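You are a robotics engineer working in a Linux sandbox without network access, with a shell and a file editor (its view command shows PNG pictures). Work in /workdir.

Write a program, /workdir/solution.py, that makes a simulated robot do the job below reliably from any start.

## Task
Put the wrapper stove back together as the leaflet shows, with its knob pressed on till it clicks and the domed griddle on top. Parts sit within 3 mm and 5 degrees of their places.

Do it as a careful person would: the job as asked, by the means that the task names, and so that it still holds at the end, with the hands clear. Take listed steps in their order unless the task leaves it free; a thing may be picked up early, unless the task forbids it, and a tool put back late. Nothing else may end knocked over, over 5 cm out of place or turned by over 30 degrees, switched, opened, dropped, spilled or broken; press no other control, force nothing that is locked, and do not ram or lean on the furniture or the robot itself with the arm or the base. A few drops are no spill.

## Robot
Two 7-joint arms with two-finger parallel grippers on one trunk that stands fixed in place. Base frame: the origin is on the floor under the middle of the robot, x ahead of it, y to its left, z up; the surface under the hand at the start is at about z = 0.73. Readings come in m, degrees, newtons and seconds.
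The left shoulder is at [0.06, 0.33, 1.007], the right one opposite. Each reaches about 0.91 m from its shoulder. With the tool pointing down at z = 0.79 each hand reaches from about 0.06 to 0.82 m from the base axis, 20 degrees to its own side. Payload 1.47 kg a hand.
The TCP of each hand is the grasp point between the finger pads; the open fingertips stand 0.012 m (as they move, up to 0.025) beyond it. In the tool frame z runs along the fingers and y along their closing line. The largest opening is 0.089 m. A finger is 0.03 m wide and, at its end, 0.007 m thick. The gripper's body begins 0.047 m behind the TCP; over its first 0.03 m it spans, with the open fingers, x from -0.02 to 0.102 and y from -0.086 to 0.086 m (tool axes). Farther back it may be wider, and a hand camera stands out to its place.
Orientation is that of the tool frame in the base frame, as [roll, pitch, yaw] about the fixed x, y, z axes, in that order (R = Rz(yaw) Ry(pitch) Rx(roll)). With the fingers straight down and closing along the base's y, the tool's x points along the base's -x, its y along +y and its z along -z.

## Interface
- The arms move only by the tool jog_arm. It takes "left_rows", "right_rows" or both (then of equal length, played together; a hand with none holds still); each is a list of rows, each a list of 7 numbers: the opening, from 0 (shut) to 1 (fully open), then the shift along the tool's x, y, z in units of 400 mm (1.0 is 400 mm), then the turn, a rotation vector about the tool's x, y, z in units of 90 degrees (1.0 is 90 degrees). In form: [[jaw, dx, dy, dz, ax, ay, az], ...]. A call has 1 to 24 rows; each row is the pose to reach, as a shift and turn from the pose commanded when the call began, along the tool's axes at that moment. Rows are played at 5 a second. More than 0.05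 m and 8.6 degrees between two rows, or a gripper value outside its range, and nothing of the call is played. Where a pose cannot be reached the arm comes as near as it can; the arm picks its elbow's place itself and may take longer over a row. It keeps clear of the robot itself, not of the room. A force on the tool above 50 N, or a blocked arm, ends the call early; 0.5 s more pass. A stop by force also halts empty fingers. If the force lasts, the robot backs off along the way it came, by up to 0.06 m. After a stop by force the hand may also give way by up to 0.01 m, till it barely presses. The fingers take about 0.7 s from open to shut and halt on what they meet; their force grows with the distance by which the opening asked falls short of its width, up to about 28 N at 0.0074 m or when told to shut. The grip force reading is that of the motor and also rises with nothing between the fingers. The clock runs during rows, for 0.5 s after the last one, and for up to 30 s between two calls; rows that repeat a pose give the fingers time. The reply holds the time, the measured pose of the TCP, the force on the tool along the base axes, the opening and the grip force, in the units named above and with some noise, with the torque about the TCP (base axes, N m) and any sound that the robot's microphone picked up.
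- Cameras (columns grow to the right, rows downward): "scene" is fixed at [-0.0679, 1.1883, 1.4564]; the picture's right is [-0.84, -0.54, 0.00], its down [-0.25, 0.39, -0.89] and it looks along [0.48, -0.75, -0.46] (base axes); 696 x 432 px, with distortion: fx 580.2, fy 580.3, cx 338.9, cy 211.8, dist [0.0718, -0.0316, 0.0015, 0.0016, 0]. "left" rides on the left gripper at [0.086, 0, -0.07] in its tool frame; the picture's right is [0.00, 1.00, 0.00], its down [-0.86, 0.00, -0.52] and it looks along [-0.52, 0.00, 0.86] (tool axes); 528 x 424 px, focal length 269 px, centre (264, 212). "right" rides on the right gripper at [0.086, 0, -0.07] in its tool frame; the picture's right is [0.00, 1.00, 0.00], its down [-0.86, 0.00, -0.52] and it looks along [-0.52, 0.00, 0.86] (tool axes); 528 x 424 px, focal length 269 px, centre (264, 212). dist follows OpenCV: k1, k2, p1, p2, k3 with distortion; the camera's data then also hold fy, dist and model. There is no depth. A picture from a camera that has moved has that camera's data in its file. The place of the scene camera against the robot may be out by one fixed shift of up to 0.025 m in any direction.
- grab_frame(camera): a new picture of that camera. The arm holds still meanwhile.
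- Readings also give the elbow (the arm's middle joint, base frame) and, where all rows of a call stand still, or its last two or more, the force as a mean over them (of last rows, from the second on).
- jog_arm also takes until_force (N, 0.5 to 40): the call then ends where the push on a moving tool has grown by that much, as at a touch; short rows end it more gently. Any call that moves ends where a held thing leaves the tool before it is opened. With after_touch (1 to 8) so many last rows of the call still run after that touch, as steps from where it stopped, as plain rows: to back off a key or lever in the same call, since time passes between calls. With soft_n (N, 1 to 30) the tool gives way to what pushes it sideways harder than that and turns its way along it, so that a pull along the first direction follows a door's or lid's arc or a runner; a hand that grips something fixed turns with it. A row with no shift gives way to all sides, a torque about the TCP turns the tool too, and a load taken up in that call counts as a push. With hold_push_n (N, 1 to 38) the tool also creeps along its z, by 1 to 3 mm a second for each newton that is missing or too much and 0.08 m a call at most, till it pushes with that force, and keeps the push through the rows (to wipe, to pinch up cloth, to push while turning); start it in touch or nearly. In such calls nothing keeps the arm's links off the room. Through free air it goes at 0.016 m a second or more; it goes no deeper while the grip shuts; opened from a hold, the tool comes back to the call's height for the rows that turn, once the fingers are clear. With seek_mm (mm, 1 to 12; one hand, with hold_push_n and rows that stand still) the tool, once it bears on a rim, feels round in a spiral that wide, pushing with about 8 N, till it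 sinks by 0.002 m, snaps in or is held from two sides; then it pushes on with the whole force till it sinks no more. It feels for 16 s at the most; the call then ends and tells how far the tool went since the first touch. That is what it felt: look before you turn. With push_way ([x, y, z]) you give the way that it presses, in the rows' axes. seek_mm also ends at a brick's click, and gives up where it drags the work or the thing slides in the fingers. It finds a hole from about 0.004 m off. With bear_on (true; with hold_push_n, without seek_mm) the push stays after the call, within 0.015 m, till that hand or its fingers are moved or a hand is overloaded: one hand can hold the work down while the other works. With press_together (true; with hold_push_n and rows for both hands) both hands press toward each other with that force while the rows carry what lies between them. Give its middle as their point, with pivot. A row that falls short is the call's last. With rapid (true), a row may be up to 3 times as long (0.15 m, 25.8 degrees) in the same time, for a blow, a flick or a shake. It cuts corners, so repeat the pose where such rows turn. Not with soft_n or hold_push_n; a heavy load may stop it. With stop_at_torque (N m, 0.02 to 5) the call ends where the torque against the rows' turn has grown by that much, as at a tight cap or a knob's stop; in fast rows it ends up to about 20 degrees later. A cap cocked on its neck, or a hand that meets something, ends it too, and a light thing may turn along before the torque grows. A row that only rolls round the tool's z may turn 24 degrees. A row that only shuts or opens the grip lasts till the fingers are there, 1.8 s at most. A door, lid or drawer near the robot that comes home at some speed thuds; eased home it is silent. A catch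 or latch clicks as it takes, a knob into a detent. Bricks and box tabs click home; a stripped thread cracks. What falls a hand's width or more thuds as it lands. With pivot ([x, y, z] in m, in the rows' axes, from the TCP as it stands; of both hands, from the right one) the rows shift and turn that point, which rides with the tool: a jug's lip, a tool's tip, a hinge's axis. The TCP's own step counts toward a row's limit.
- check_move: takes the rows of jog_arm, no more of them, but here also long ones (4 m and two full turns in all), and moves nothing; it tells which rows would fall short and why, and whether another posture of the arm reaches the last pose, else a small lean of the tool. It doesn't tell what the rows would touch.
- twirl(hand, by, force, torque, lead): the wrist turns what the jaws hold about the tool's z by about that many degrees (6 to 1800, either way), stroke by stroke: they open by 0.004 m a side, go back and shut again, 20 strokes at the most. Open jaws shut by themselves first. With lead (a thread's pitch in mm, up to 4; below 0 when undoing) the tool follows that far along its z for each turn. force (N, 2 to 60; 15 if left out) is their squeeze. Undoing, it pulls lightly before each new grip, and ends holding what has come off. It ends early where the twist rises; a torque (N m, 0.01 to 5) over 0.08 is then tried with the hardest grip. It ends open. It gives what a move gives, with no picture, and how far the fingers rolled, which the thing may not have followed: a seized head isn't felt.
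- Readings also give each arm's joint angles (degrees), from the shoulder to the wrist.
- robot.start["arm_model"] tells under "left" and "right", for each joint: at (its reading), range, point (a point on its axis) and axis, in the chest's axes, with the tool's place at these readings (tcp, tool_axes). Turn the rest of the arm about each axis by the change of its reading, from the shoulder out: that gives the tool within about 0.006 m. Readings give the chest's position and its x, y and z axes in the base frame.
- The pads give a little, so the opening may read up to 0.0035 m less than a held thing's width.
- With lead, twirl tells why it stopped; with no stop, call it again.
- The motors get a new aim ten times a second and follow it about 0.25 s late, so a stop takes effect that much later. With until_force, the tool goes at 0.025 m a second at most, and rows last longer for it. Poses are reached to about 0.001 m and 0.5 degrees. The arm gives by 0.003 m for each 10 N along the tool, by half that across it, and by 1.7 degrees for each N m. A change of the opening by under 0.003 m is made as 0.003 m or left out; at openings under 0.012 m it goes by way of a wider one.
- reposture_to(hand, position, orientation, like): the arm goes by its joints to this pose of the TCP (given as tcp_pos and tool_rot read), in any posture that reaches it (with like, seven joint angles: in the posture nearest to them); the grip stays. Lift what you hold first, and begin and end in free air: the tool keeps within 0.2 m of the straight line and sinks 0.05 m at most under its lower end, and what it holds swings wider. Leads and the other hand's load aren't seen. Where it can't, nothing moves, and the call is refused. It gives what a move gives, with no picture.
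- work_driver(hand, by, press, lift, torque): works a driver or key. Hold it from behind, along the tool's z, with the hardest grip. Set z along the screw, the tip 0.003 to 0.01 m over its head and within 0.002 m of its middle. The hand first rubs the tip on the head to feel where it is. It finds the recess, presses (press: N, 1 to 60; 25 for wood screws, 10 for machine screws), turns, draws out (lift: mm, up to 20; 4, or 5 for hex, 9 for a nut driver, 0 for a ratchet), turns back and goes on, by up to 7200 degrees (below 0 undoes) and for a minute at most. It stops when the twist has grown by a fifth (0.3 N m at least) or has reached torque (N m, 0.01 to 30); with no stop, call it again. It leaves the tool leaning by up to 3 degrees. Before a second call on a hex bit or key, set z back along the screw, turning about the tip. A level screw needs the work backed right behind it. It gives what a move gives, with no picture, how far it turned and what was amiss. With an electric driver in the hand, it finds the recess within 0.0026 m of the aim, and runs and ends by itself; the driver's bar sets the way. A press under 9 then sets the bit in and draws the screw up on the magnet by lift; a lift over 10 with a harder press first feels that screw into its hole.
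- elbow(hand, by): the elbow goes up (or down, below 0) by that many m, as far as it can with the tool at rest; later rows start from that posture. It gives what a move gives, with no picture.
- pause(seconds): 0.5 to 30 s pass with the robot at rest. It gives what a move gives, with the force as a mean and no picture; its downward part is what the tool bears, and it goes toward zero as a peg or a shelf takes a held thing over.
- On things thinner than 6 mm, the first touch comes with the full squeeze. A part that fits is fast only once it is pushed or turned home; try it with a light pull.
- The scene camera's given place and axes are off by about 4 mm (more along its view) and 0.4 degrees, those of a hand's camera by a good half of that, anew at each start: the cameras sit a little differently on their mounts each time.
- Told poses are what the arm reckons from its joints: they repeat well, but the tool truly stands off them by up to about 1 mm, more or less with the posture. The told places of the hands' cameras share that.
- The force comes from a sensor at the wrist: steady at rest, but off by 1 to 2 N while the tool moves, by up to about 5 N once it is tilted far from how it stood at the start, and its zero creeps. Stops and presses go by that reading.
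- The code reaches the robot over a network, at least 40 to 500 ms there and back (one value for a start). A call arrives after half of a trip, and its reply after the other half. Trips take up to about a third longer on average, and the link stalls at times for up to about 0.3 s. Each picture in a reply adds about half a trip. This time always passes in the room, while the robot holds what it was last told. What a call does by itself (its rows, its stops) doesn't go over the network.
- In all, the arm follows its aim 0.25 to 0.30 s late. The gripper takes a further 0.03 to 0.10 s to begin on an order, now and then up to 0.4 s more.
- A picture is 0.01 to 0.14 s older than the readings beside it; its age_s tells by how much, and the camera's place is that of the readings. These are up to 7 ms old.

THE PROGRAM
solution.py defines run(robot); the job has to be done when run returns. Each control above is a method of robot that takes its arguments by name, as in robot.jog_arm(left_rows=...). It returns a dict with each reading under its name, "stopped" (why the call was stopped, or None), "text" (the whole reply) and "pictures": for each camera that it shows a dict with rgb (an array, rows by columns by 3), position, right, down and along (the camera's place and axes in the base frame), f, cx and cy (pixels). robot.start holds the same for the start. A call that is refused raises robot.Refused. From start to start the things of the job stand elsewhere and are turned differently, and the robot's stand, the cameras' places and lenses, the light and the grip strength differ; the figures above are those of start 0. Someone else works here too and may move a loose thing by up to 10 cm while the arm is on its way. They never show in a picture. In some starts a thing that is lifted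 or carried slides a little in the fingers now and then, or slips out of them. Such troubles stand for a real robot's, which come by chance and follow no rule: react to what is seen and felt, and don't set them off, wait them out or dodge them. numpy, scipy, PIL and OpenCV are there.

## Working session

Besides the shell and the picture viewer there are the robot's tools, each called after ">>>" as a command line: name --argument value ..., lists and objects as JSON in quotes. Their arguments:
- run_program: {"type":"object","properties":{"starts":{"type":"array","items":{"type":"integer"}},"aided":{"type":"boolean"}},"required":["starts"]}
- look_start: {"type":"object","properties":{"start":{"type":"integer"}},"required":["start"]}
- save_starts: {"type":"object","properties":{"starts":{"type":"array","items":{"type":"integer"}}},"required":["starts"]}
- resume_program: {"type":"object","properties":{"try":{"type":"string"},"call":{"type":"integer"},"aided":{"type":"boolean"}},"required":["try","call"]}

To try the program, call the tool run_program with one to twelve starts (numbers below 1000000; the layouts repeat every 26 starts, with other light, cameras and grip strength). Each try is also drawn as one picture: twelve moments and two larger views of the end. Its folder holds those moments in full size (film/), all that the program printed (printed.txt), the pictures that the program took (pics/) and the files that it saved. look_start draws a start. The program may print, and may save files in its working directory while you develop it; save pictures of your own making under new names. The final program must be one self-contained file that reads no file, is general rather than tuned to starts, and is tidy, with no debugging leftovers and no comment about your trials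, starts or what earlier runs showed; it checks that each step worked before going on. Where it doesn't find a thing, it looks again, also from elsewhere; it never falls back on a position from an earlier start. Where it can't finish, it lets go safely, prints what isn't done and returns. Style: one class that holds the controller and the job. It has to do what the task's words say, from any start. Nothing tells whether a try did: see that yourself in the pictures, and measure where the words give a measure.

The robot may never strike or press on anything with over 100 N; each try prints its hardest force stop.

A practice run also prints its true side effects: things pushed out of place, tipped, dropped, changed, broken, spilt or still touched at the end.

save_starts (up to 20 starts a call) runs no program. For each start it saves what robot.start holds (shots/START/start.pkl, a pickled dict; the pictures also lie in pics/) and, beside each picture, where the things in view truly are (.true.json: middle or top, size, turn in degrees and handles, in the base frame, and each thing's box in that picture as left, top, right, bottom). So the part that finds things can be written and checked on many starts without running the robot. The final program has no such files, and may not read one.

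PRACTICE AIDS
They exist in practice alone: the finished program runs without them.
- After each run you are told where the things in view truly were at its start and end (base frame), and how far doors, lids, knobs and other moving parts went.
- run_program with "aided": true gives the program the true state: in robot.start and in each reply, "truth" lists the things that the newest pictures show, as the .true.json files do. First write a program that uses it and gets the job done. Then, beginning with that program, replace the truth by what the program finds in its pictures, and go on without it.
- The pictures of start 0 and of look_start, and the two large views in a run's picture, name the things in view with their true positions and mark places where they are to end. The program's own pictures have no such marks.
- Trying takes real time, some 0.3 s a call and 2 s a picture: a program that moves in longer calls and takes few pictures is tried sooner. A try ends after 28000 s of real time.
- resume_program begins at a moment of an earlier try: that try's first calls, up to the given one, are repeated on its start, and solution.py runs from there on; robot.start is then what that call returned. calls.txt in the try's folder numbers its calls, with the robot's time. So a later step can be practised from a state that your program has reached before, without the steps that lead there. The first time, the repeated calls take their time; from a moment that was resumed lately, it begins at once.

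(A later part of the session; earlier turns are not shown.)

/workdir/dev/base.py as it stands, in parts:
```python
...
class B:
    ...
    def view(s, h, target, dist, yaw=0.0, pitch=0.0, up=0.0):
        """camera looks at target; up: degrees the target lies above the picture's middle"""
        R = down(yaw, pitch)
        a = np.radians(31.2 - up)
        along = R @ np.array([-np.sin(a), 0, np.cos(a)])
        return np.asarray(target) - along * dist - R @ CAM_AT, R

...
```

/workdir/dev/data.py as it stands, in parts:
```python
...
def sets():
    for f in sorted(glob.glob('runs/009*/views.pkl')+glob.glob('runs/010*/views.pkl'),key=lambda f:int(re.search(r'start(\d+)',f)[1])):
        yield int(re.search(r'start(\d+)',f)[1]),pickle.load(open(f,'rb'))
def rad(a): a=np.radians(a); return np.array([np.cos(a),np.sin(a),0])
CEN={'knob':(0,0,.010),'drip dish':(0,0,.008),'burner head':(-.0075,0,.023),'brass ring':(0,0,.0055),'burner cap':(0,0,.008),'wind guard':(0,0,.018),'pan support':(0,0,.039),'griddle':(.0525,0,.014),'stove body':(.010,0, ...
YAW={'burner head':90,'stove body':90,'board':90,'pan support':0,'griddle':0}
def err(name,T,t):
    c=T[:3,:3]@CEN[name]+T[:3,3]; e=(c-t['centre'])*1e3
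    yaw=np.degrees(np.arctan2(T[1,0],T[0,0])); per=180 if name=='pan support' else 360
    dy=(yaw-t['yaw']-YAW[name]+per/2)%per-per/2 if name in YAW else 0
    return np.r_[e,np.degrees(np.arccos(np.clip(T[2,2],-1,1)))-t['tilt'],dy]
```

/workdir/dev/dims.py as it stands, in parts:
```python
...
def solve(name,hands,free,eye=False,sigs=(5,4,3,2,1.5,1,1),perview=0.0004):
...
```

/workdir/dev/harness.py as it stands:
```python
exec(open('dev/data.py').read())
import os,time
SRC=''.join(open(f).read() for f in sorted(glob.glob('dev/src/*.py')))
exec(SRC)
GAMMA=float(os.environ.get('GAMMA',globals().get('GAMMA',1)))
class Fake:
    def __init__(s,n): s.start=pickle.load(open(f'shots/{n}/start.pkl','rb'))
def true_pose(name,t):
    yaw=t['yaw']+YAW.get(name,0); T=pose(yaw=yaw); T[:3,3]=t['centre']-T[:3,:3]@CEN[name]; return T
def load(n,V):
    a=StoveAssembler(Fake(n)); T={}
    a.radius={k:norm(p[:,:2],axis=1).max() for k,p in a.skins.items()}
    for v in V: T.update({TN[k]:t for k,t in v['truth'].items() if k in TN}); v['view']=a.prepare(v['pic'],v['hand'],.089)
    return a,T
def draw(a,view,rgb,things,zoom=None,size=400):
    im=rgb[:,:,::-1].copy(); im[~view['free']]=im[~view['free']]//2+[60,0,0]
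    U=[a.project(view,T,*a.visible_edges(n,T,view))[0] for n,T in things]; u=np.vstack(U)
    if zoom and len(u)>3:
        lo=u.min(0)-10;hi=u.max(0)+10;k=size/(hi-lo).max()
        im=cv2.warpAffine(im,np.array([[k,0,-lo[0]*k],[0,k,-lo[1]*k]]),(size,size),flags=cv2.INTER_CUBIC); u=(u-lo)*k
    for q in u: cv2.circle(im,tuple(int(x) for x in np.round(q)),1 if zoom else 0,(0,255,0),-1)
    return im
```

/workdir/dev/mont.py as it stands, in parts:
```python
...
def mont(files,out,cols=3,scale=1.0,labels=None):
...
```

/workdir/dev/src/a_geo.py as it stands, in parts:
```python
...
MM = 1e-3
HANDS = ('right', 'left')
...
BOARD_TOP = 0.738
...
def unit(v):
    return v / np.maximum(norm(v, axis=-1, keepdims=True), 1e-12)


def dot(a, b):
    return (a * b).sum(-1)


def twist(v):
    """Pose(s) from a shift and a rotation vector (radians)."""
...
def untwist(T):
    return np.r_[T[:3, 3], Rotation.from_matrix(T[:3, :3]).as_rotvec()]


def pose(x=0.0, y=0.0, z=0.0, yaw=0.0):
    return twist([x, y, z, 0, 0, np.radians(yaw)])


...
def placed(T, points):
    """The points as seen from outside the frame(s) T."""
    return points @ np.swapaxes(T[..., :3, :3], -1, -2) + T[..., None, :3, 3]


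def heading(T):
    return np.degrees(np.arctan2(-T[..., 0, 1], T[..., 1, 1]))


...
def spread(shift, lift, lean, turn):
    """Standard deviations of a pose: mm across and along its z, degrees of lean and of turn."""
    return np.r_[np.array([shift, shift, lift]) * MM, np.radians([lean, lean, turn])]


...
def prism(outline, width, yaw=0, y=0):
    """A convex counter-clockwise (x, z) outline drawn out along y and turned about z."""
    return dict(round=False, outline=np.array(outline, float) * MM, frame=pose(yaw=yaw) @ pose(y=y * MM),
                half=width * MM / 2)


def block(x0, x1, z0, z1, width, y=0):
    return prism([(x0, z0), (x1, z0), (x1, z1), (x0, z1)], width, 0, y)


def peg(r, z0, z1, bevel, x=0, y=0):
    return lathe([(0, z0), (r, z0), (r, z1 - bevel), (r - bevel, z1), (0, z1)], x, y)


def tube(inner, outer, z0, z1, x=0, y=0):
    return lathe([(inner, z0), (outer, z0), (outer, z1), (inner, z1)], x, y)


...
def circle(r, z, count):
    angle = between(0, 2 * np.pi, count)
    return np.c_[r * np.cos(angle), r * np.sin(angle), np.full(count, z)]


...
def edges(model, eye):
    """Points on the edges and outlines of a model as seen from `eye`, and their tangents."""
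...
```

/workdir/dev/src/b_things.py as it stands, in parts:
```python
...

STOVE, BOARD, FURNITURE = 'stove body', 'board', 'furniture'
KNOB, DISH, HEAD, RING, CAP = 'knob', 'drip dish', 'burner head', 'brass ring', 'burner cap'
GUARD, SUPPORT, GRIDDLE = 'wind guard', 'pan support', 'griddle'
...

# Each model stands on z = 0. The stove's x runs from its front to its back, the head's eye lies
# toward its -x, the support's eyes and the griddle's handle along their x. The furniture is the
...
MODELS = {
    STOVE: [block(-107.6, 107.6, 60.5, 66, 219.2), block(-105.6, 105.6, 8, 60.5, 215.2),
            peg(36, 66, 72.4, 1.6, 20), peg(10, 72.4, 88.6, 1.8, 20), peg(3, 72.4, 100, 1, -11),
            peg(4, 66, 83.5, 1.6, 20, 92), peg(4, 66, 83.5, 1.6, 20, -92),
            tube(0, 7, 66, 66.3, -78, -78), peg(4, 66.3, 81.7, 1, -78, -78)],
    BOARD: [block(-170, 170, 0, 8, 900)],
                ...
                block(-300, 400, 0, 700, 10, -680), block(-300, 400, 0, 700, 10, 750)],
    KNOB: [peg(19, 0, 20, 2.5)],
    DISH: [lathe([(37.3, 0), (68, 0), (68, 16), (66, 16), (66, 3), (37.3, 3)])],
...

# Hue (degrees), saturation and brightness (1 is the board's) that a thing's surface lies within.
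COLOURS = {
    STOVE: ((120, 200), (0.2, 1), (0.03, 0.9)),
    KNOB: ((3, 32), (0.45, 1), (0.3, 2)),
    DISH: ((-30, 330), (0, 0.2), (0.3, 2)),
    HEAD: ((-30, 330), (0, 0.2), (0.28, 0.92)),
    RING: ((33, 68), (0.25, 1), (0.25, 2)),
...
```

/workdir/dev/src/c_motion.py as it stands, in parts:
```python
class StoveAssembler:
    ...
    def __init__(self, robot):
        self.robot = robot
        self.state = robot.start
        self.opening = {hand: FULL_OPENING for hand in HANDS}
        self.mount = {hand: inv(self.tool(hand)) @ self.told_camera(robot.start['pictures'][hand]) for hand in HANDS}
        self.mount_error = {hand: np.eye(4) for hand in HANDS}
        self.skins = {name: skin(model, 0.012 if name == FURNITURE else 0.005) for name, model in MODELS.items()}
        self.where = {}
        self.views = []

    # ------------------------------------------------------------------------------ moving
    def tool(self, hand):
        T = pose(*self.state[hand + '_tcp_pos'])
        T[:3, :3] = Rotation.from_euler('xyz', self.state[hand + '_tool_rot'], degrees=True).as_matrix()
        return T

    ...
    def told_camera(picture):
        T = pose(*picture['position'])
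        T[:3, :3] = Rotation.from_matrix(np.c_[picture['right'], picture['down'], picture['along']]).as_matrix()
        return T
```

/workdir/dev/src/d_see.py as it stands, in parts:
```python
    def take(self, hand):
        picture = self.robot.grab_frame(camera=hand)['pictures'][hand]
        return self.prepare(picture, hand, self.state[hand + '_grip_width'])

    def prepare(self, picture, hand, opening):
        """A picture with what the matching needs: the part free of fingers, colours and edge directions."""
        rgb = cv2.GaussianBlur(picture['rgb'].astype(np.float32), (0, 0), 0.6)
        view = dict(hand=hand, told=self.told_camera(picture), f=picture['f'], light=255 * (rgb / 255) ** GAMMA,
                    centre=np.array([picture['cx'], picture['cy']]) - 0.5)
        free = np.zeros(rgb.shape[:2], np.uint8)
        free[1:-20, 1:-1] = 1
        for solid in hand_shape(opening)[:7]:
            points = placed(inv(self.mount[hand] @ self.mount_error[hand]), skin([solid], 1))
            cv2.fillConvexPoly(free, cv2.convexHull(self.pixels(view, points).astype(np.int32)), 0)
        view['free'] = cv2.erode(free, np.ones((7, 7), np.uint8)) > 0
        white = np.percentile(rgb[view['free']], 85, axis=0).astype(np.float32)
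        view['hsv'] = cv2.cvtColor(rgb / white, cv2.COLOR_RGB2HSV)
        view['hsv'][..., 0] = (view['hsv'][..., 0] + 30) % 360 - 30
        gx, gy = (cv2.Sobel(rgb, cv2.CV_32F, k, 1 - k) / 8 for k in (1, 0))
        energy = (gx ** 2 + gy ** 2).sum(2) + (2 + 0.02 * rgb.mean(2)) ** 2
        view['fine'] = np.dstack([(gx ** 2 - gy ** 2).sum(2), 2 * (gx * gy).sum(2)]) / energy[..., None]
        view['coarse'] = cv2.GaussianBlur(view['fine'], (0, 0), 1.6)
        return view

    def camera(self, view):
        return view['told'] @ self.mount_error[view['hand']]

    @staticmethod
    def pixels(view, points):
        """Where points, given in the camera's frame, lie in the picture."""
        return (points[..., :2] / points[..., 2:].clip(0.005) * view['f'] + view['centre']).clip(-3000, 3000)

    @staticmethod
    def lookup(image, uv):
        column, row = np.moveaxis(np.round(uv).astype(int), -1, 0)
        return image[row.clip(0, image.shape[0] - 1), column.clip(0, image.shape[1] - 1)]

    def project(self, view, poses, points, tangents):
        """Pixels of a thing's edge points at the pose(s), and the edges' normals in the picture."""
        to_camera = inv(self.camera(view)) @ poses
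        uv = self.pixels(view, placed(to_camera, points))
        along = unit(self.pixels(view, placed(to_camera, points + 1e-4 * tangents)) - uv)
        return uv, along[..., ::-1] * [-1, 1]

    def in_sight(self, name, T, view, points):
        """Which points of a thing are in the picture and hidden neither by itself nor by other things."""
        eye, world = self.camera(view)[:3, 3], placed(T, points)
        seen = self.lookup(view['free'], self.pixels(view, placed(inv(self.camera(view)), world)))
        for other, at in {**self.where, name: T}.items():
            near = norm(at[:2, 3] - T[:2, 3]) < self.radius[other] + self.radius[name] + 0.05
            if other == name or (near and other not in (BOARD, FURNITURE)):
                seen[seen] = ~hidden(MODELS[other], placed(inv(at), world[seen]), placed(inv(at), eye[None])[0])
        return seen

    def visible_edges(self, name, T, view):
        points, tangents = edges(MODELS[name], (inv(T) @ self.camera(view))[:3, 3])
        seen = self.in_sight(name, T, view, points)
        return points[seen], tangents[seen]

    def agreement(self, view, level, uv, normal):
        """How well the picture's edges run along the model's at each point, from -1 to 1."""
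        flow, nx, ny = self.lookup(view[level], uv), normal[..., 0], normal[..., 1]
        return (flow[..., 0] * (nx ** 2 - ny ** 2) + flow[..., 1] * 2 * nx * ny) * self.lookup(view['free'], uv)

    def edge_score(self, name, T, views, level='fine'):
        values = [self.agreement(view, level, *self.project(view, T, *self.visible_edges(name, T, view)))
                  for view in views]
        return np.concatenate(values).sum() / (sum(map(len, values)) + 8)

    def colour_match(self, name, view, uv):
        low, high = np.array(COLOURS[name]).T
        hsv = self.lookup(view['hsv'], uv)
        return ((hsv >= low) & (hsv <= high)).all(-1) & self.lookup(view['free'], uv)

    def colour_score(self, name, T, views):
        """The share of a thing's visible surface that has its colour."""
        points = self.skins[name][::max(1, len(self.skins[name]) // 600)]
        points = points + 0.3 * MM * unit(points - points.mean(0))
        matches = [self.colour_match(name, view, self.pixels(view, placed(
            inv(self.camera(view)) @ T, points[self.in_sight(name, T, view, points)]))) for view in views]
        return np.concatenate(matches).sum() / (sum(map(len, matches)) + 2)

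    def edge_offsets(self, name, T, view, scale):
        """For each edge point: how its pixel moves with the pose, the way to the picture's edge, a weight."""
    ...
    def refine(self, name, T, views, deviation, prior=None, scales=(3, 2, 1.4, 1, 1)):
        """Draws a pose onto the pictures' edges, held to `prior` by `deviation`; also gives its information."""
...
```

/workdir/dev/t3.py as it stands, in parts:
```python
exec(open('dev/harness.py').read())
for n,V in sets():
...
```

```bash
cd /workdir; python3 - <<'EOF'
p='dev/src/d_see.py'; s=open(p).read()
s=s.replace("return self.prepare(picture, hand, self.state[hand + '_grip_width'])","return self.prepare(picture, hand, self.tool(hand), self.state[hand + '_grip_width'])")
s=s.replace("def prepare(self, picture, hand, opening):","def prepare(self, picture, hand, tool, opening):")
s=s.replace("told=self.told_camera(picture),","tool=tool,")
s=s.replace("inv(self.mount[hand] @ self.mount_error[hand])","inv(self.mount[hand])")
s=s.replace("return view['told'] @ self.mount_error[view['hand']]","return view['tool'] @ self.mount[view['hand']]")
s=s.replace("light=255 * (rgb / 255) ** GAMMA","light=255 * (rgb / 255) ** GAMMA")
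open(p,'w').write(s)
p='dev/src/c_motion.py'; s=open(p).read()
s=s.replace("        self.mount_error = {hand: np.eye(4) for hand in HANDS}\n","")
s=s.replace("        self.where = {}\n","        self.radius = {name: norm(points[:, :2], axis=1).max() for name, points in self.skins.items()}\n        self.where = {}\n")
open(p,'w').write(s)
p='dev/src/b_things.py'; s=open(p).read()
s=s.replace("STOVE, BOARD, FURNITURE = 'stove body', 'board', 'furniture'","GAMMA = 1.5\nSTOVE, BOARD, FURNITURE, FINGERS = 'stove body', 'board', 'furniture', 'fingers'")
s=s.replace("    KNOB: [peg(19","    FINGERS: [block(-15, 15, -26, 11.5, 2, 45.5), block(-15, 15, -26, 11.5, 2, -45.5)],\n    KNOB: [peg(19")
open(p,'w').write(s)
p='dev/harness.py'; s=open(p).read()
s=s.replace("a.prepare(v['pic'],v['hand'],.089)","a.prepare(v['pic'],v['hand'],v['tool'],.089)")
open(p,'w').write(s)
EOF
cat > dev/bundle.py <<'EOF'
exec(open('dev/harness.py').read())
def bundle(name,f,d,items,free,sd,rounds=5,dsd=2.0,scales=(2,1.4,1,1,1,1,1)):
    "items: [a, pose, views]; shared dims d"
    d0=dict(d); priors=[it[1].copy() for it in items]
    for r in range(rounds):
        H=np.eye(len(free))/dsd**2; g=np.array([d0[k]-d[k] for k in free])/dsd**2; res=[]
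        for it,P0 in zip(items,priors):
            a,T,views=it; MODELS[name]=f(d)
            T,_=a.refine(name,T,views,sd,P0,scales=(4,3,2) if r==0 else (scales[r],)); it[1]=T
            A=[];B=[];O=[];W=[]
            for v in views:
                eye=(inv(T)@a.camera(v))[:3,3]; P,Tn=edges(f(d),eye); ok=a.in_sight(name,T,v,P)
                if ok.sum()<4: continue
                m,o,w=a.edge_offsets(name,T,v,scales[r]); uv,n=a.project(v,T,P[ok],Tn[ok]); J=[]
                for k in free:
                    for h in(1e-3,-1e-3):
                        Q,_=edges(f({**d,k:d[k]+h}),eye)
                        if len(Q)==len(P): J.append(dot(a.project(v,T,Q[ok],Tn[ok])[0]-uv,n)/h); break
                    else: J.append(0*o)
                A.append(m);B.append(np.array(J).T);O.append(o);W.append(w/(1+(o/(.5*scales[r]))**2))
            if not A: continue
            A,B,O,W=map(np.concatenate,(A,B,O,W)); res.append(np.median(abs(O[W>0])))
            Hi=inv((A.T*W)@A+np.diag(sd**-2)); C=(A.T*W)@B; ga=(A.T*W)@O-untwist(inv(P0)@T)/sd**2
            H+=(B.T*W)@B-C.T@Hi@C; g+=(B.T*W)@O-C.T@Hi@ga
        for k,x in zip(free,np.linalg.solve(H,g)*1.3): d[k]+=x
        print(r,round(np.mean(res),3),' '.join(f'{k}={d[k]:.2f}' for k in free)) if r in(0,rounds-2,rounds-1) else 0
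    MODELS[name]=f(d); return d
EOF
cat > dev/t4.py <<'EOF'
exec(open('dev/bundle.py').read())
def fing(d): return [s for k in(-1,1) for s in(block(-d['a1'],d['a1'],d['z0'],d['t1'],d['y1']-d['y0'],k*(d['y0']+d['y1'])/2),block(-d['a2'],d['a2'],d['z2'],d['t2'],d['y2']-d['y1'],k*(d['y1']+d['y2'])/2))]
items=[];ims=[]
for n,V in sets():
    a,T=load(n,V)
    for h in HANDS:
        a.mount[h][:3,3]=.0858,0,-.07
        R=np.array([v['pic']['rgb'] for v in V if v['hand']==h and v['tag'] in('A','S1','S2','W1','W2')]).max(0)
        v=a.prepare({**V[0]['pic'],'rgb':R},h,np.eye(4),.089); v['free'][:]=False; v['free'][5:385]=True; v['rgb']=R
        items.append([a,np.eye(4),[v]])
d=bundle(FINGERS,fing,dict(a1=14.5,z0=-24,t1=11,y0=44.5,y1=46.5,a2=15,z2=-2,t2=12,y2=50.5),items,'a1 t1 y1 a2 t2 y2 y0'.split(),spread(1.5,1.5,.25,.25),7)
E=np.array([untwist(it[1]) for it in items])*1e3; print(E.mean(0),E.std(0))
mont([draw(a,v[0],v[0]['rgb'],[(FINGERS,T)],1,780)[:330] for a,T,v in items[:6]],'pics/m.png',2,1)
EOF
python3 dev/t4.py
```

```text
0 0.758 a1=14.71 t1=11.34 y1=46.79 a2=15.70 t2=10.95 y2=51.48 y0=44.62
5 0.173 a1=14.55 t1=10.34 y1=47.24 a2=14.73 t2=10.49 y2=52.04 y0=44.44
6 0.172 a1=14.55 t1=10.33 y1=47.24 a2=14.73 t2=10.48 y2=52.05 y0=44.44
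[ 0.45 -0.3   0.6  -0.03 -0.17 -0.04] [1.77 1.54 1.75 1.75 0.39 1.32]
```

View /workdir/pics/m.png

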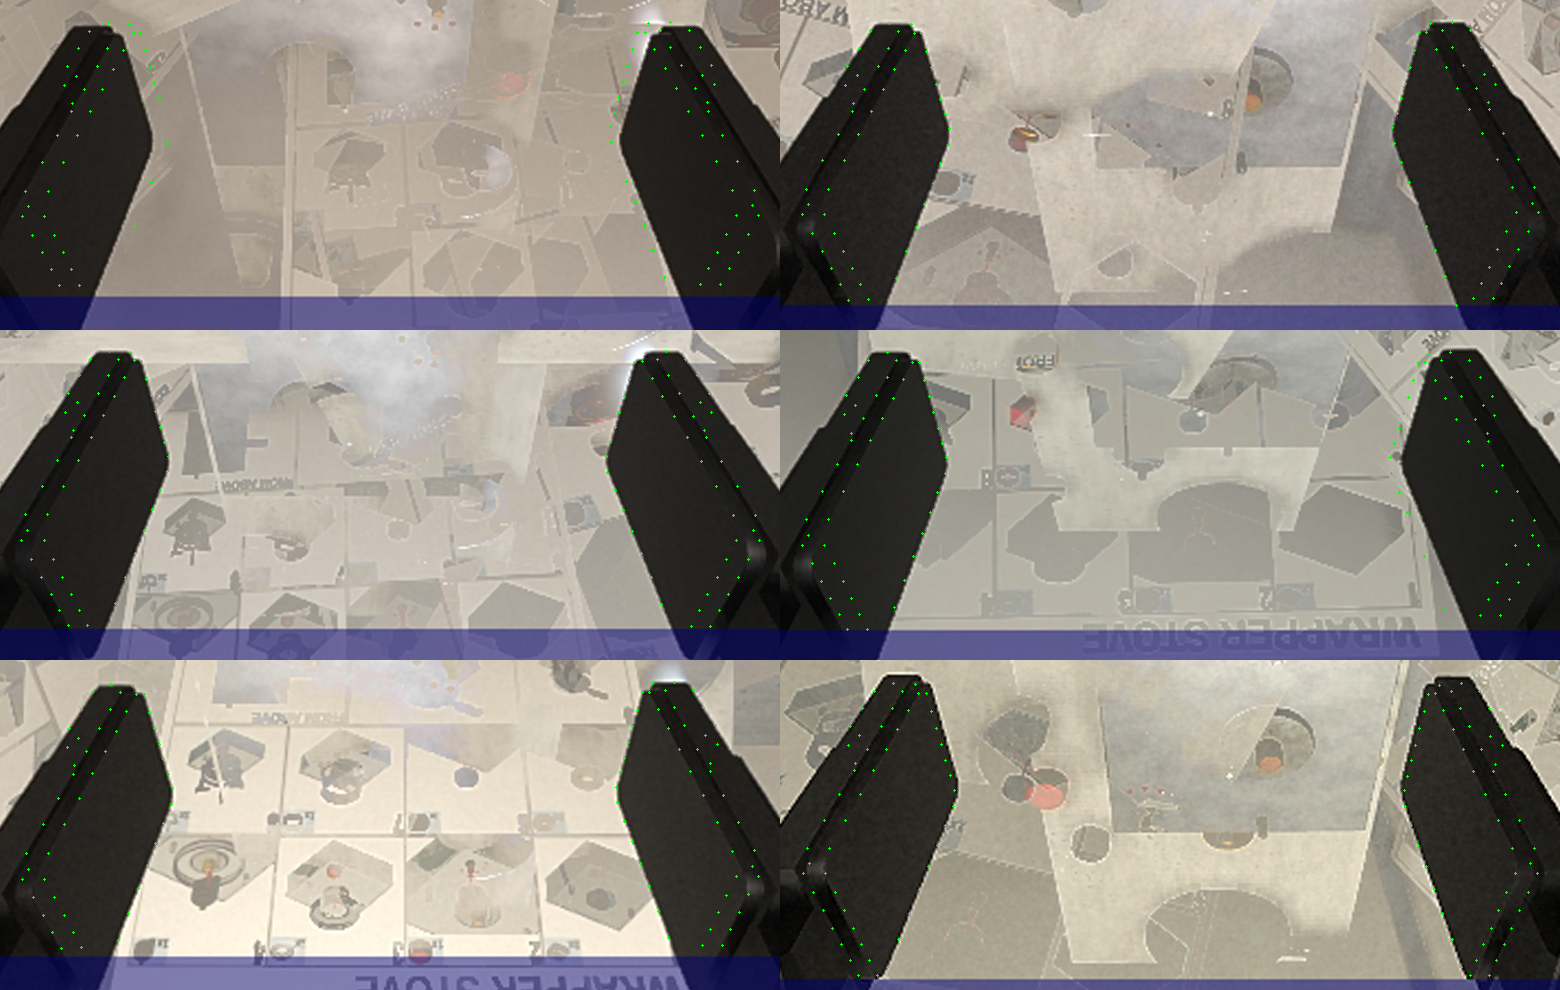

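```bash
cd /workdir; python3 - <<'EOF'
p='dev/src/b_things.py'; s=open(p).read()
i=s.index("# Each model stands"); j=s.index("    KNOB: [peg(19")
s=s[:i]+'''# Each model stands on z = 0. The stove's origin is on the burner's axis and its x runs to its back;
# the head's eye lies toward its -x, the support's eyes and the griddle's handle along their x. The
# furniture is the room to keep out of, as seen from the stove: the leaflet, the wall and the fridge.
# The fingers are the ends of the fully open ones, in the tool frame.
MODELS = {
    STOVE: [block(-127.6, 87.6, 60.5, 66, 219.2), block(-125.6, 85.6, 8, 60.5, 215.2),
            peg(36, 66, 72.4, 1.6), peg(10, 72.4, 88.6, 1.8), peg(3, 72.4, 100, 1, -31),
            peg(4, 66, 83.5, 1.6, 0, 92), peg(4, 66, 83.5, 1.6, 0, -92),
            tube(0, 7, 66, 66.3, -98, -78), peg(4, 66.3, 81.7, 1, -98, -78)],
    BOARD: [block(-170, 170, 0, 8, 900)],
    FURNITURE: [prism([(140, 0), (380, 0), (380, 270), (260, 270)], 480, y=-20),
                block(-320, 380, 0, 700, 10, -680), block(-320, 380, 0, 700, 10, 750)],
    FINGERS: [solid for side in (-1, 1) for solid in (block(-14.5, 14.5, -24, 10.3, 2.8, side * 45.8),
                                                      block(-14.7, 14.7, -2, 10.5, 4.8, side * 49.6))],
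'''+s[j:]
i=s.index("# Hue (degrees)")
s=s[:i]+'''# How to spot a thing from above: the height (mm) of its clearest circles, and the ranges of hue
# (degrees), saturation and brightness (1 is the board's) that its surface lies within.
LOOKS = {
    STOVE: (71, (-30, 330), (0, 0.3), (0.25, 2)),
    KNOB: (17.5, (3, 32), (0.4, 1), (0.2, 2)),
    DISH: (16, (-30, 330), (0, 0.2), (0.3, 2)),
    HEAD: (26, (-30, 330), (0, 0.2), (0.28, 0.92)),
    RING: (11, (33, 68), (0.2, 1), (0.25, 2)),
    CAP: (14, (-30, 330), (0, 0.45), (0, 0.42)),
    GUARD: (36, (-15, 16), (0.3, 1), (0.1, 1.2)),
    SUPPORT: (4, (-30, 330), (0, 0.5), (0, 0.5)),
    GRIDDLE: (9, (-30, 330), (0, 0.8), (0.1, 0.72)),
}

# The turns (degrees) about its axis that leave a thing looking the same.
ANY_TURN = tuple(range(0, 360, 15))
SYMMETRY = {STOVE: (0,), KNOB: ANY_TURN, DISH: ANY_TURN, HEAD: (0,), RING: ANY_TURN, CAP: ANY_TURN,
            GUARD: ANY_TURN, SUPPORT: (0, 180), GRIDDLE: (0,)}
'''
open(p,'w').write(s)

p='dev/src/d_see.py'; s=open(p).read()
i=s.index("        gx, gy = "); j=s.index("        view['coarse']")
s=s[:i]+"        view['fine'] = self.edge_flow(rgb)\n"+s[j:]
s=s.replace("view = dict(hand=hand, tool=tool, f=picture['f'],","view = dict(hand=hand, tool=tool, rgb=rgb, f=picture['f'],")
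s=s.replace('''    def camera(self, view):''','''    @staticmethod
    def edge_flow(rgb):
        """The direction of the edge at each pixel as a doubled angle's cosine and sine; short where it is faint."""
        gx, gy = (cv2.Sobel(rgb, cv2.CV_32F, k, 1 - k) / 8 for k in (1, 0))
        energy = (gx ** 2 + gy ** 2).sum(2) + (2 + 0.02 * rgb.mean(2)) ** 2
        return np.dstack([(gx ** 2 - gy ** 2).sum(2), 2 * (gx * gy).sum(2)]) / energy[..., None]

    def camera(self, view):''')
s=s.replace("np.array(COLOURS[name]).T","np.array(LOOKS[name][1:]).T")
s=s.replace("if other == name or (near and other not in (BOARD, FURNITURE)):","if other == name or (near and other in LOOKS and name != FINGERS):")
s+='''
    def best_fit(self, name, guesses, views, deviation, keep=4):
        """Refines the first guess and the most promising others; gives the best pose and its score."""
        promise = np.zeros(len(guesses))
        for view in views:
            points, tangents = self.visible_edges(name, guesses[0], view)
            thin = len(points) // 120 + 1
            promise += thin * self.agreement(view, 'coarse', *self.project(view, guesses, points[::thin],
                                                                           tangents[::thin])).sum(-1)
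        marks = placed(guesses, self.radius[name] * np.r_[np.eye(3), np.zeros((1, 3))])
        chosen = [0]
        while len(chosen) <= keep:
            promise[norm(marks - marks[chosen[-1]], axis=-1).max(-1) < 0.003] = -np.inf
            chosen.append(promise.argmax())
        fits = [self.refine(name, guesses[k], views, deviation)[0] for k in dict.fromkeys(chosen)]
        scores = [self.edge_score(name, T, views) for T in fits]
        best = np.argmax(np.add(scores, 0.015 * (np.arange(len(fits)) == 0)))
        return fits[best], scores[best]

    def jostled(self, deviation, count=800):
        """Small random moves, the first of them none."""
        return twist(np.r_[np.zeros((1, 6)), self.random.normal(size=(count, 6))] * deviation)

    def spot(self, name, views, middle, reach, level, count):
        """The places within `reach` (x, y) of `middle` that look most like the thing standing at `level`."""
        cell, height = 2 * MM, LOOKS[name][0] * MM
        centred = [solid for solid in MODELS[name] if solid['round'] and not solid['frame'][:2, 3].any()]
        outline = np.vstack([solid['outline'] for solid in centred])
        radii = outline[(np.abs(outline[:, 1] - height) < 5.5 * MM) & (outline[:, 0] > 0), 0]
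        size = int(radii.max() / cell) + 4
        u, v = np.meshgrid(*[np.arange(-size, size + 1) * cell] * 2)
        r, angle = np.hypot(u, v), np.arctan2(v, u)
        rims = np.exp(-(np.abs(r[..., None] - radii).min(-1) / (2 * MM)) ** 2)
        face = (r <= radii.max()) & (r >= outline[:, 0].min() - MM)
        x, y = np.meshgrid(*(np.arange(c - d - size * cell, c + d + size * cell, cell) for c, d in zip(middle, reach)))
        plane = np.dstack([x, y, np.full_like(x, level + height)])

        def gather(image, kernel, total):
            return cv2.filter2D(image.astype(np.float32), -1, kernel / total.sum(), borderType=cv2.BORDER_CONSTANT)

        likeness, seen = 0, 0.6
        for view in views:
            camera = self.camera(view)
            uv = self.pixels(view, placed(inv(camera), plane))
            weight = self.lookup(view['free'], uv) * (unit(camera[:3, 3] - plane)[..., 2] - 0.55).clip(0, 0.3) / 0.3
            flow = self.edge_flow(cv2.remap(view['rgb'], uv.astype(np.float32), None, cv2.INTER_LINEAR))
            likeness += (gather(flow[..., 0] * weight, rims * np.cos(2 * angle), rims)
                         + gather(flow[..., 1] * weight, rims * np.sin(2 * angle), rims)
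                         + 0.5 * gather(self.colour_match(name, view, uv) * weight, face, face))
            seen += gather(weight, rims, rims)
        likeness = (likeness / seen)[size:-size, size:-size]
        x, y = x[size:-size, size:-size], y[size:-size, size:-size]
        places = []
        for _ in range(count):
            best = np.unravel_index(likeness.argmax(), x.shape)
            places.append(pose(x[best], y[best], level))
            likeness[np.hypot(x - x[best], y - y[best]) < 0.015] = -1
        return places

    def settle(self, name, place, views, keep):
        """The best pose of a thing, with any turn and some lean, about a rough place; and its score."""
        if SYMMETRY[name] is not ANY_TURN:
            turns = [place @ pose(yaw=yaw) for yaw in np.arange(0, 360 / len(SYMMETRY[name]), 5)]
            place = max(turns, key=lambda T: self.edge_score(name, T, views, 'coarse'))
        lean = 0.3 if name == STOVE else min(12, 0.35 / self.radius[name])
        turn = 0.01 if SYMMETRY[name] is ANY_TURN else 3
        middle = pose(z=LOOKS[name][0] * MM)
        guesses = place @ middle @ self.jostled(spread(2.5, 3, lean, turn)) @ inv(middle)
        return self.best_fit(name, guesses, views, spread(6, 6, 1.5 * lean, 2 * turn), keep)

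    def search(self, name, views, middle, reach, level=BOARD_TOP):
        """The pose of a thing that the pictures show in this area, or None."""
        best = (0.0, None)
        for place in self.spot(name, views, middle, reach, level, 3):
            near = sorted(views, key=lambda view: self.view_cost(view, place[:3, 3]))[:3]
            T, score = self.settle(name, place, near, 1)
            colour = self.colour_score(name, T, near)
            self.log(name, T, score, colour)
            if score > 0.4 and colour > 0.25 and score + 0.3 * colour > best[0]:
                best = (score + 0.3 * colour, T)
        return best[1]

    def view_cost(self, view, point):
        """Low for a picture that shows the point from near and steeply."""
        camera = self.camera(view)
        shown = self.lookup(view['free'], self.pixels(view, placed(inv(camera), point + circle(0.03, 0, 8))))
        return norm(camera[:3, 3] - point) ** 2 / (camera[2, 3] - point[2]) + (1 - shown.mean())

    def log(self, *a):
        pass

    def calibrate(self, hand, views):
        """Finds how a camera sits on its hand from the fingers and from the stove in several pictures."""
        mount, stove = self.mount[hand], self.where[STOVE]
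        held = [dict(view, tool=np.eye(4), free=np.ones_like(view['free'])) for view in views]
        fingers, _ = self.best_fit(FINGERS, self.jostled(spread(1.8, 1.8, 0.2, 0.2)), held, spread(3, 3, 0.3, 0.3))
        sightings = [(None, *self.refine(FINGERS, fingers, held, spread(10, 10, 3, 3), scales=(1,)), 0.1)]
        for view in views:
            rough, score = self.best_fit(STOVE, stove @ self.jostled(spread(3, 3, 0.3, 0.5), 300), [view],
                                         spread(6, 6, 1, 1), 1)
            if score > 0.35:
                sightings.append((view['tool'], *self.refine(STOVE, rough, [view], spread(10, 10, 3, 3), scales=(1,)), 0.5))
        weights = [np.linalg.cholesky(inv(inv(information) + np.diag(spread(noise, noise, 0.1, 0.1) ** 2))).T
                   for _, _, information, noise in sightings]

        def misfit(x):
            true_stove, told = stove @ pose(*x[:4]), mount @ twist(-x[4:]) @ inv(mount)
            errors = [weight @ untwist(inv(seen) @ (told if tool is None else tool @ told @ inv(tool) @ true_stove))
                      for (tool, seen, _, _), weight in zip(sightings, weights)]
            return np.r_[np.concatenate(errors), (true_stove[2, 3] - BOARD_TOP) / MM, x[4:] / spread(2, 2, 0.25, 0.25)]

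        o = least_squares(misfit, np.zeros(10), loss='soft_l1', x_scale=MM); x = o.x
        self.log('cal', len(sightings), x[4:] * 1e3, o.fun)
        self.mount[hand] = mount @ twist(x[4:])
        self.where[STOVE] = stove @ pose(*x[:4])
'''
open(p,'w').write(s)
p='dev/src/c_motion.py'; s=open(p).read()
s=s.replace("        self.views = []\n","        self.random = np.random.default_rng(0)\n")
open(p,'w').write(s)
p='dev/data.py'; s=open(p).read()
s=s.replace("'stove body':(.010,0,.05)","'stove body':(-.010,0,.05)")
open(p,'w').write(s)
EOF
cat > dev/t5.py <<'EOF'
exec(open('dev/harness.py').read())
SC={}
for n,V in sets():
    a,T=load(n,V); t0=time.time(); L=[]; a.log=lambda *x:L.append(x)
    S=a.search(STOVE,[V[0]['view']],(.63,-.05),(.2,.3))
    print('==',n,None if S is None else err(STOVE,S,T[STOVE]),[(round(l[2],2),round(l[3],2)) for l in L],round(time.time()-t0,1)); L.clear()
    if S is None: continue
    a.where[STOVE]=pose(*S[:2,3],BOARD_TOP,heading(S))
    for h in HANDS:
        a.calibrate(h,[v['view'] for v in V if v['hand']==h and v['tag'] in('A','S1','S2','W2')])
        print('  ',h,L[0][1],L[0][2],'rms',L[0][3].std().round(2),'fing',L[0][3][:6],'stove',err(STOVE,a.where[STOVE],T[STOVE])); L.clear()
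    W=[v['view'] for v in V if v['tag'] in('A','S1','S2','W1','W2')]; t0=time.time(); out=[]
    for nm in (GRIDDLE,SUPPORT,GUARD,DISH,RING,HEAD,KNOB,CAP):
        P=a.search(nm,W,a.where[STOVE][:2,3],(.28,.62)); 
        for l in L:
            e=err(nm,l[1],T[nm]); SC.setdefault((nm,norm(e[:3])<12),[]).append(l[2:])
        L.clear()
        if P is None: out.append(f'{nm} NONE'); continue
        a.where[nm]=P; e=err(nm,P,T[nm]); SC.setdefault((nm,'err'),[]).append(e)
        if norm(e[:3])>5 or abs(e[3])>8 or abs(e[4])>5: out.append(f'{nm} {e}')
    print('  ',round(time.time()-t0,1),out)
for k in sorted(SC,key=str):
    e=np.array(SC[k]); print(k,len(e),*( ['min',e.min(0),'med',np.median(e,0),'max',e.max(0)] if k[1]!='err' else ['mean',e.mean(0),'sd',e.std(0)]))
EOF
python3 dev/t5.py 2>&1 | sed 's/np.float64//g'
```

```text
== 0 [-2.38 -0.97  1.84  0.18  0.05] [((0.71), (0.98)), ((0.14), (0.99)), ((0.14), (0.98))] 4.3
   right 5 [0.27 4.06 2.77 3.05 1.24 0.48] rms 1.32 fing [-0.19  0.16 -0.21 -0.41 -0.58 -0.25] stove [ 0.48 -1.26  3.06  0.   -0.15]
   left 4 [0.54 3.17 1.34 4.48 2.44 1.91] rms 1.48 fing [-0.29 -0.08  0.16 -0.18 -0.62 -0.42] stove [ 0.84 -0.4  -1.32  0.   -0.32]
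   31.7 ['griddle [-1.23 -2.5   4.3   0.14  0.74]', 'burner cap [-1.38 -2.27 -0.17 12.6   0.  ]']
== 1 [-3.22  3.36 -0.69  0.35  0.33] [((0.68), (0.98)), ((0.2), (0.93)), ((0.09), (0.97))] 3.8
   right 5 [-0.94  3.19  4.23  1.03 -4.4  -0.02] rms 1.52 fing [-0.27  0.16  0.16 -0.04 -0.54 -0.38] stove [ 0.66  0.1  -1.16  0.    0.12]
   left 4 [-1.51  1.19  3.44  0.12  2.16  3.97] rms 1.02 fing [-0.14 -0.18  0.09 -0.23 -0.28 -0.19] stove [-0.8  -0.97  0.06  0.    0.06]
   30.5 ['knob [-0.25 -0.24 -0.06 -9.37  0.  ]', 'burner cap [-0.22 -0.4  -2.91  9.42  0.  ]']
== 2 [ 2.72 -2.76 -1.73  0.21  0.41] [((0.66), (0.98)), ((0.11), (0.98)), ((0.13), (0.96))] 2.2
   right 5 [ 2.64  0.15  0.35  6.08 -2.51  5.6 ] rms 1.6 fing [-0.14  0.24 -0.   -0.38 -0.31  0.37] stove [ 0.73 -0.55  0.17  0.   -0.07]
   left 4 [ 4.13  2.46 -2.16  4.16  1.47 -1.23] rms 1.42 fing [-0.23 -0.12  0.12 -0.13 -1.27  0.16] stove [ 0.22  0.49 -1.92  0.    0.04]
   32.1 []
== 5 [ 4.45 -2.56 -5.38  0.13 -0.03] [((0.66), (0.97)), ((0.17), (0.99)), ((0.18), (0.99))] 3.5
   right 5 [ 0.89  0.11 -4.    4.25  0.56 -2.18] rms 1.61 fing [-0.05 -0.03  0.06  2.21 -0.2  -0.97] stove [ 0.84 -1.07 -1.22  0.    0.21]
   left 4 [-1.36 -0.43 -1.94 -1.87 -0.93  1.58] rms 1.12 fing [-0.06 -0.13  0.15  1.07 -0.84  0.19] stove [ 0.14 -0.51 -1.76  0.   -0.01]
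   28.6 []
== 8 [ 1.62 -2.74 -5.7   0.09  0.05] [((0.68), (0.96)), ((0.11), (0.94)), ((0.11), (0.97))] 3.4
   right 5 [ 1.67 -0.4  -2.74  0.55  1.26  2.12] rms 1.22 fing [-0.25  0.11  0.14  0.5  -0.52  0.63] stove [-0.37 -0.8  -1.49  0.   -0.01]
   left 4 [ 2.26  2.39 -1.18  3.32  0.3   0.22] rms 1.56 fing [-0.27  0.26 -0.1  -0.88 -0.1   0.69] stove [ 0.45 -1.19  0.75  0.    0.05]
   37.1 ['burner cap [ -1.49  -1.05  -6.15 -14.8    0.  ]']
== 10 [ 1.34 -2.91 -4.84  0.25  0.04] [((0.65), (0.98)), ((0.16), (0.96)), ((0.11), (0.99))] 3.9
   right 5 [ 2.18  3.88 -1.71  5.28  1.51  0.1 ] rms 1.29 fing [-0.15  0.14 -0.11 -0.06 -0.4   0.23] stove [ 1.   -0.05  0.45  0.   -0.03]
   left 4 [ 3.09  1.43  2.5  -1.13 -1.94 -2.98] rms 0.9 fing [-0.26 -0.07  0.11 -0.06 -0.67 -0.3 ] stove [ 1.6   0.24  0.13  0.   -0.1 ]
   41.8 []
== 11 [ 0.73  0.6  -5.88  0.23 -0.2 ] [((0.7), (0.94)), ((0.16), (0.98)), ((0.23), (0.98))] 3.0
   right 5 [-1.07  3.05 -4.51 -1.11  0.46 -1.26] rms 1.41 fing [-0.06  0.16 -0.07 -0.04 -0.83 -0.08] stove [ 1.11 -0.51  0.22  0.   -0.03]
   left 4 [ 4.    0.32 -0.02 -2.24  0.62  1.98] rms 1.27 fing [-0.03  0.03 -0.03 -0.46 -0.33 -0.42] stove [ 0.92 -0.24  0.08  0.   -0.09]
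   33.3 ['burner cap [-0.24 -1.24 -5.09  6.97  0.  ]']
== 13 [ 3.56  0.05 -1.65  0.24  0.05] [((0.66), (0.97)), ((0.22), (0.83)), ((0.18), (0.85))] 2.0
   right 5 [ 0.3  -0.14 -1.53  4.81 -2.06 -1.78] rms 1.31 fing [-0.14  0.16 -0.02 -0.05  0.13  0.48] stove [ 0.72 -0.33 -0.01  0.    0.06]
   left 4 [-0.63  3.91  2.69  5.36 -0.66 -4.15] rms 1.05 fing [-0.22 -0.18  0.09 -0.02 -0.41  0.06] stove [ 0.95  0.09  0.12  0.   -0.  ]
   23.5 []
== 14 [ 1.34 -3.67 -2.05  0.38 -0.18] [((0.62), (0.97)), ((0.12), (0.93)), ((0.21), (0.98))] 2.0
   right 5 [1.99 1.41 2.27 2.95 0.58 0.24] rms 1.04 fing [-0.24  0.16  0.12 -0.07 -0.44  0.01] stove [ 1.05 -1.36 -0.58  0.   -0.09]
   left 4 [ 0.59  1.83 -1.69  2.99  1.33 -2.73] rms 1.03 fing [-0.09 -0.15  0.02  0.14 -0.21  0.06] stove [ 0.73  0.11 -0.26  0.    0.04]
   25.5 []
== 19 [2.05 0.21 1.25 0.62 0.29] [((0.64), (0.98)), ((0.3), (0.88)), ((0.1), (0.96))] 2.0
   right 5 [0.6  1.09 0.97 4.97 0.99 3.37] rms 1.09 fing [-0.16  0.15  0.02 -0.27 -0.56  0.03] stove [ 1.38  0.93 -0.04  0.    0.02]
   left 4 [ 0.64  1.47 -0.3  -0.33 -1.43  0.92] rms 1.05 fing [-0.1  -0.13  0.17 -0.09  0.1   0.39] stove [ 1.33  0.83 -1.38  0.    0.19]
   29.1 []
== 21 [ 2.75 -0.87 -0.31  0.16 -0.26] [((0.66), (0.97)), ((0.17), (0.96)), ((0.17), (0.98))] 2.7
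   right 5 [-0.4  -0.11  0.79  4.63  0.43 -1.83] rms 1.63 fing [-0.09  0.08  0.01 -0.01  0.08 -0.25] stove [ 1.   -0.28  0.11  0.   -0.03]
   left 4 [ 4.39  1.18 -0.48  5.83  1.76  5.4 ] rms 1.24 fing [-0.12 -0.1  -0.04 -0.3   0.06  0.13] stove [ 0.79 -0.62  0.62  0.   -0.13]
   26.9 []
== 22 [ 5.62  2.28 -3.72  0.37 -0.26] [((0.65), (0.92)), ((0.12), (0.97)), ((0.24), (0.88))] 3.2
   right 5 [-0.19 -0.07 -3.35  6.24 -5.43 -3.35] rms 1.35 fing [-0.24  0.13  0.1   0.84 -0.7  -0.18] stove [ 1.15 -0.35 -0.84  0.   -0.17]
   left 4 [ 0.9  -0.38  0.55  0.75  1.19  0.18] rms 0.95 fing [ 0.02 -0.14  0.08 -0.1   0.35 -0.08] stove [ 0.69  0.21 -0.44  0.    0.04]
   39.9 []
== 23 [-0.85  1.41  0.75  0.25  0.27] [((0.63), (0.98)), ((0.12), (0.97)), ((0.15), (0.98))] 2.4
   right 5 [-0.19 -0.83  4.19 -0.42 -2.6  -2.22] rms 1.2 fing [-0.11  0.17  0.23  0.26 -0.28 -0.09] stove [ 0.55 -0.09 -1.72  0.    0.08]
   left 4 [-0.97 -0.54 -3.49  5.53 -3.17 -1.66] rms 1.57 fing [-0.25 -0.12  0.17  0.41 -0.15  0.16] stove [ 0.99 -0.42 -1.45  0.   -0.01]
   25.6 ['wind guard [-0.7   0.72 -5.93  1.01  0.  ]', 'knob [-0.6  -1.93 -4.81  7.58  0.  ]']
== 25 [ 2.85  1.84 -3.72  0.15 -0.19] [((0.63), (0.97)), ((0.12), (0.99)), ((0.13), (0.99))] 2.7
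   right 5 [-2.36  0.42 -2.97  0.72  1.9  -1.57] rms 1.44 fing [-0.23 -0.04  0.06  0.53 -0.09  0.13] stove [ 1.19  0.01 -0.28  0.   -0.09]
   left 4 [-1.74  1.53 -1.37  5.19 -0.44 -1.47] rms 1.2 fing [-0.26 -0.2   0.03  0.04  0.04 -0.45] stove [ 0.19 -0.48 -0.2   0.   -0.09]
   39.0 ['burner cap [-0.5  -0.45 -3.99  8.52  0.  ]']
('brass ring', 'err') 14 mean [-0.14 -0.21 -0.05  0.64  0.  ] sd [0.67 0.62 0.93 1.08 0.  ]
('brass ring', np.False_) 25 min [0.36 0.  ] med [0.45 0.  ] max [0.56 0.  ]
('brass ring', np.True_) 17 min [0.45 0.54] med [0.84 0.77] max [0.88 0.86]
('burner cap', 'err') 14 mean [-0.39 -0.49 -3.05  4.86  0.  ] sd [0.46 0.79 1.41 5.93 0.  ]
('burner cap', np.False_) 28 min [0.35 0.  ] med [0.63 0.23] max [0.86 0.84]
('burner cap', np.True_) 14 min [0.72 0.49] med [0.86 0.58] max [0.9  0.72]
('burner head', 'err') 14 mean [-0.12 -0.26 -0.04  0.52 -0.04] sd [0.58 0.59 1.49 0.3  0.46]
('burner head', np.False_) 24 min [0.12 0.33] med [0.17 0.88] max [0.43 0.99]
('burner head', np.True_) 18 min [0.19 0.8 ] med [0.57 0.97] max [0.65 0.99]
('drip dish', 'err') 14 mean [-0.28 -0.15 -1.    1.03  0.  ] sd [0.53 0.52 1.01 0.68 0.  ]
('drip dish', np.False_) 18 min [0.42 0.44] med [0.55 0.65] max [0.66 0.86]
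('drip dish', np.True_) 24 min [0.64 0.97] med [0.76 0.99] max [0.8 1. ]
('griddle', 'err') 14 mean [-0.11 -0.37 -0.1   0.59 -0.03] sd [0.88 0.93 1.61 0.9  0.58]
('griddle', np.False_) 3 min [0.49 0.6 ] med [0.52 0.61] max [0.78 0.98]
('griddle', np.True_) 39 min [0.64 0.84] med [0.83 0.91] max [0.88 0.98]
('knob', 'err') 14 mean [-0.26 -0.4  -0.76  5.51  0.  ] sd [0.55 0.83 1.72 4.28 0.  ]
('knob', np.False_) 27 min [0.41 0.  ] med [0.75 0.  ] max [0.84 0.45]
('knob', np.True_) 15 min [0.78 0.58] med [0.86 0.64] max [0.88 0.72]
('pan support', 'err') 14 mean [0.34 0.35 0.05 0.08 0.08] sd [0.72 0.72 1.22 0.35 0.21]
('pan support', np.False_) 17 min [0.05 0.32] med [0.16 0.41] max [0.48 0.58]
('pan support', np.True_) 25 min [0.38 0.43] med [0.68 0.69] max [0.75 0.8 ]
('wind guard', 'err') 14 mean [-0.31  0.37 -1.4   0.6   0.  ] sd [0.66 0.66 2.   0.38 0.  ]
('wind guard', np.False_) 5 min [0.36 0.  ] med [0.55 0.16] max [0.58 0.29]
('wind guard', np.True_) 37 min [0.58 0.13] med [0.85 0.6 ] max [0.91 0.83]
```

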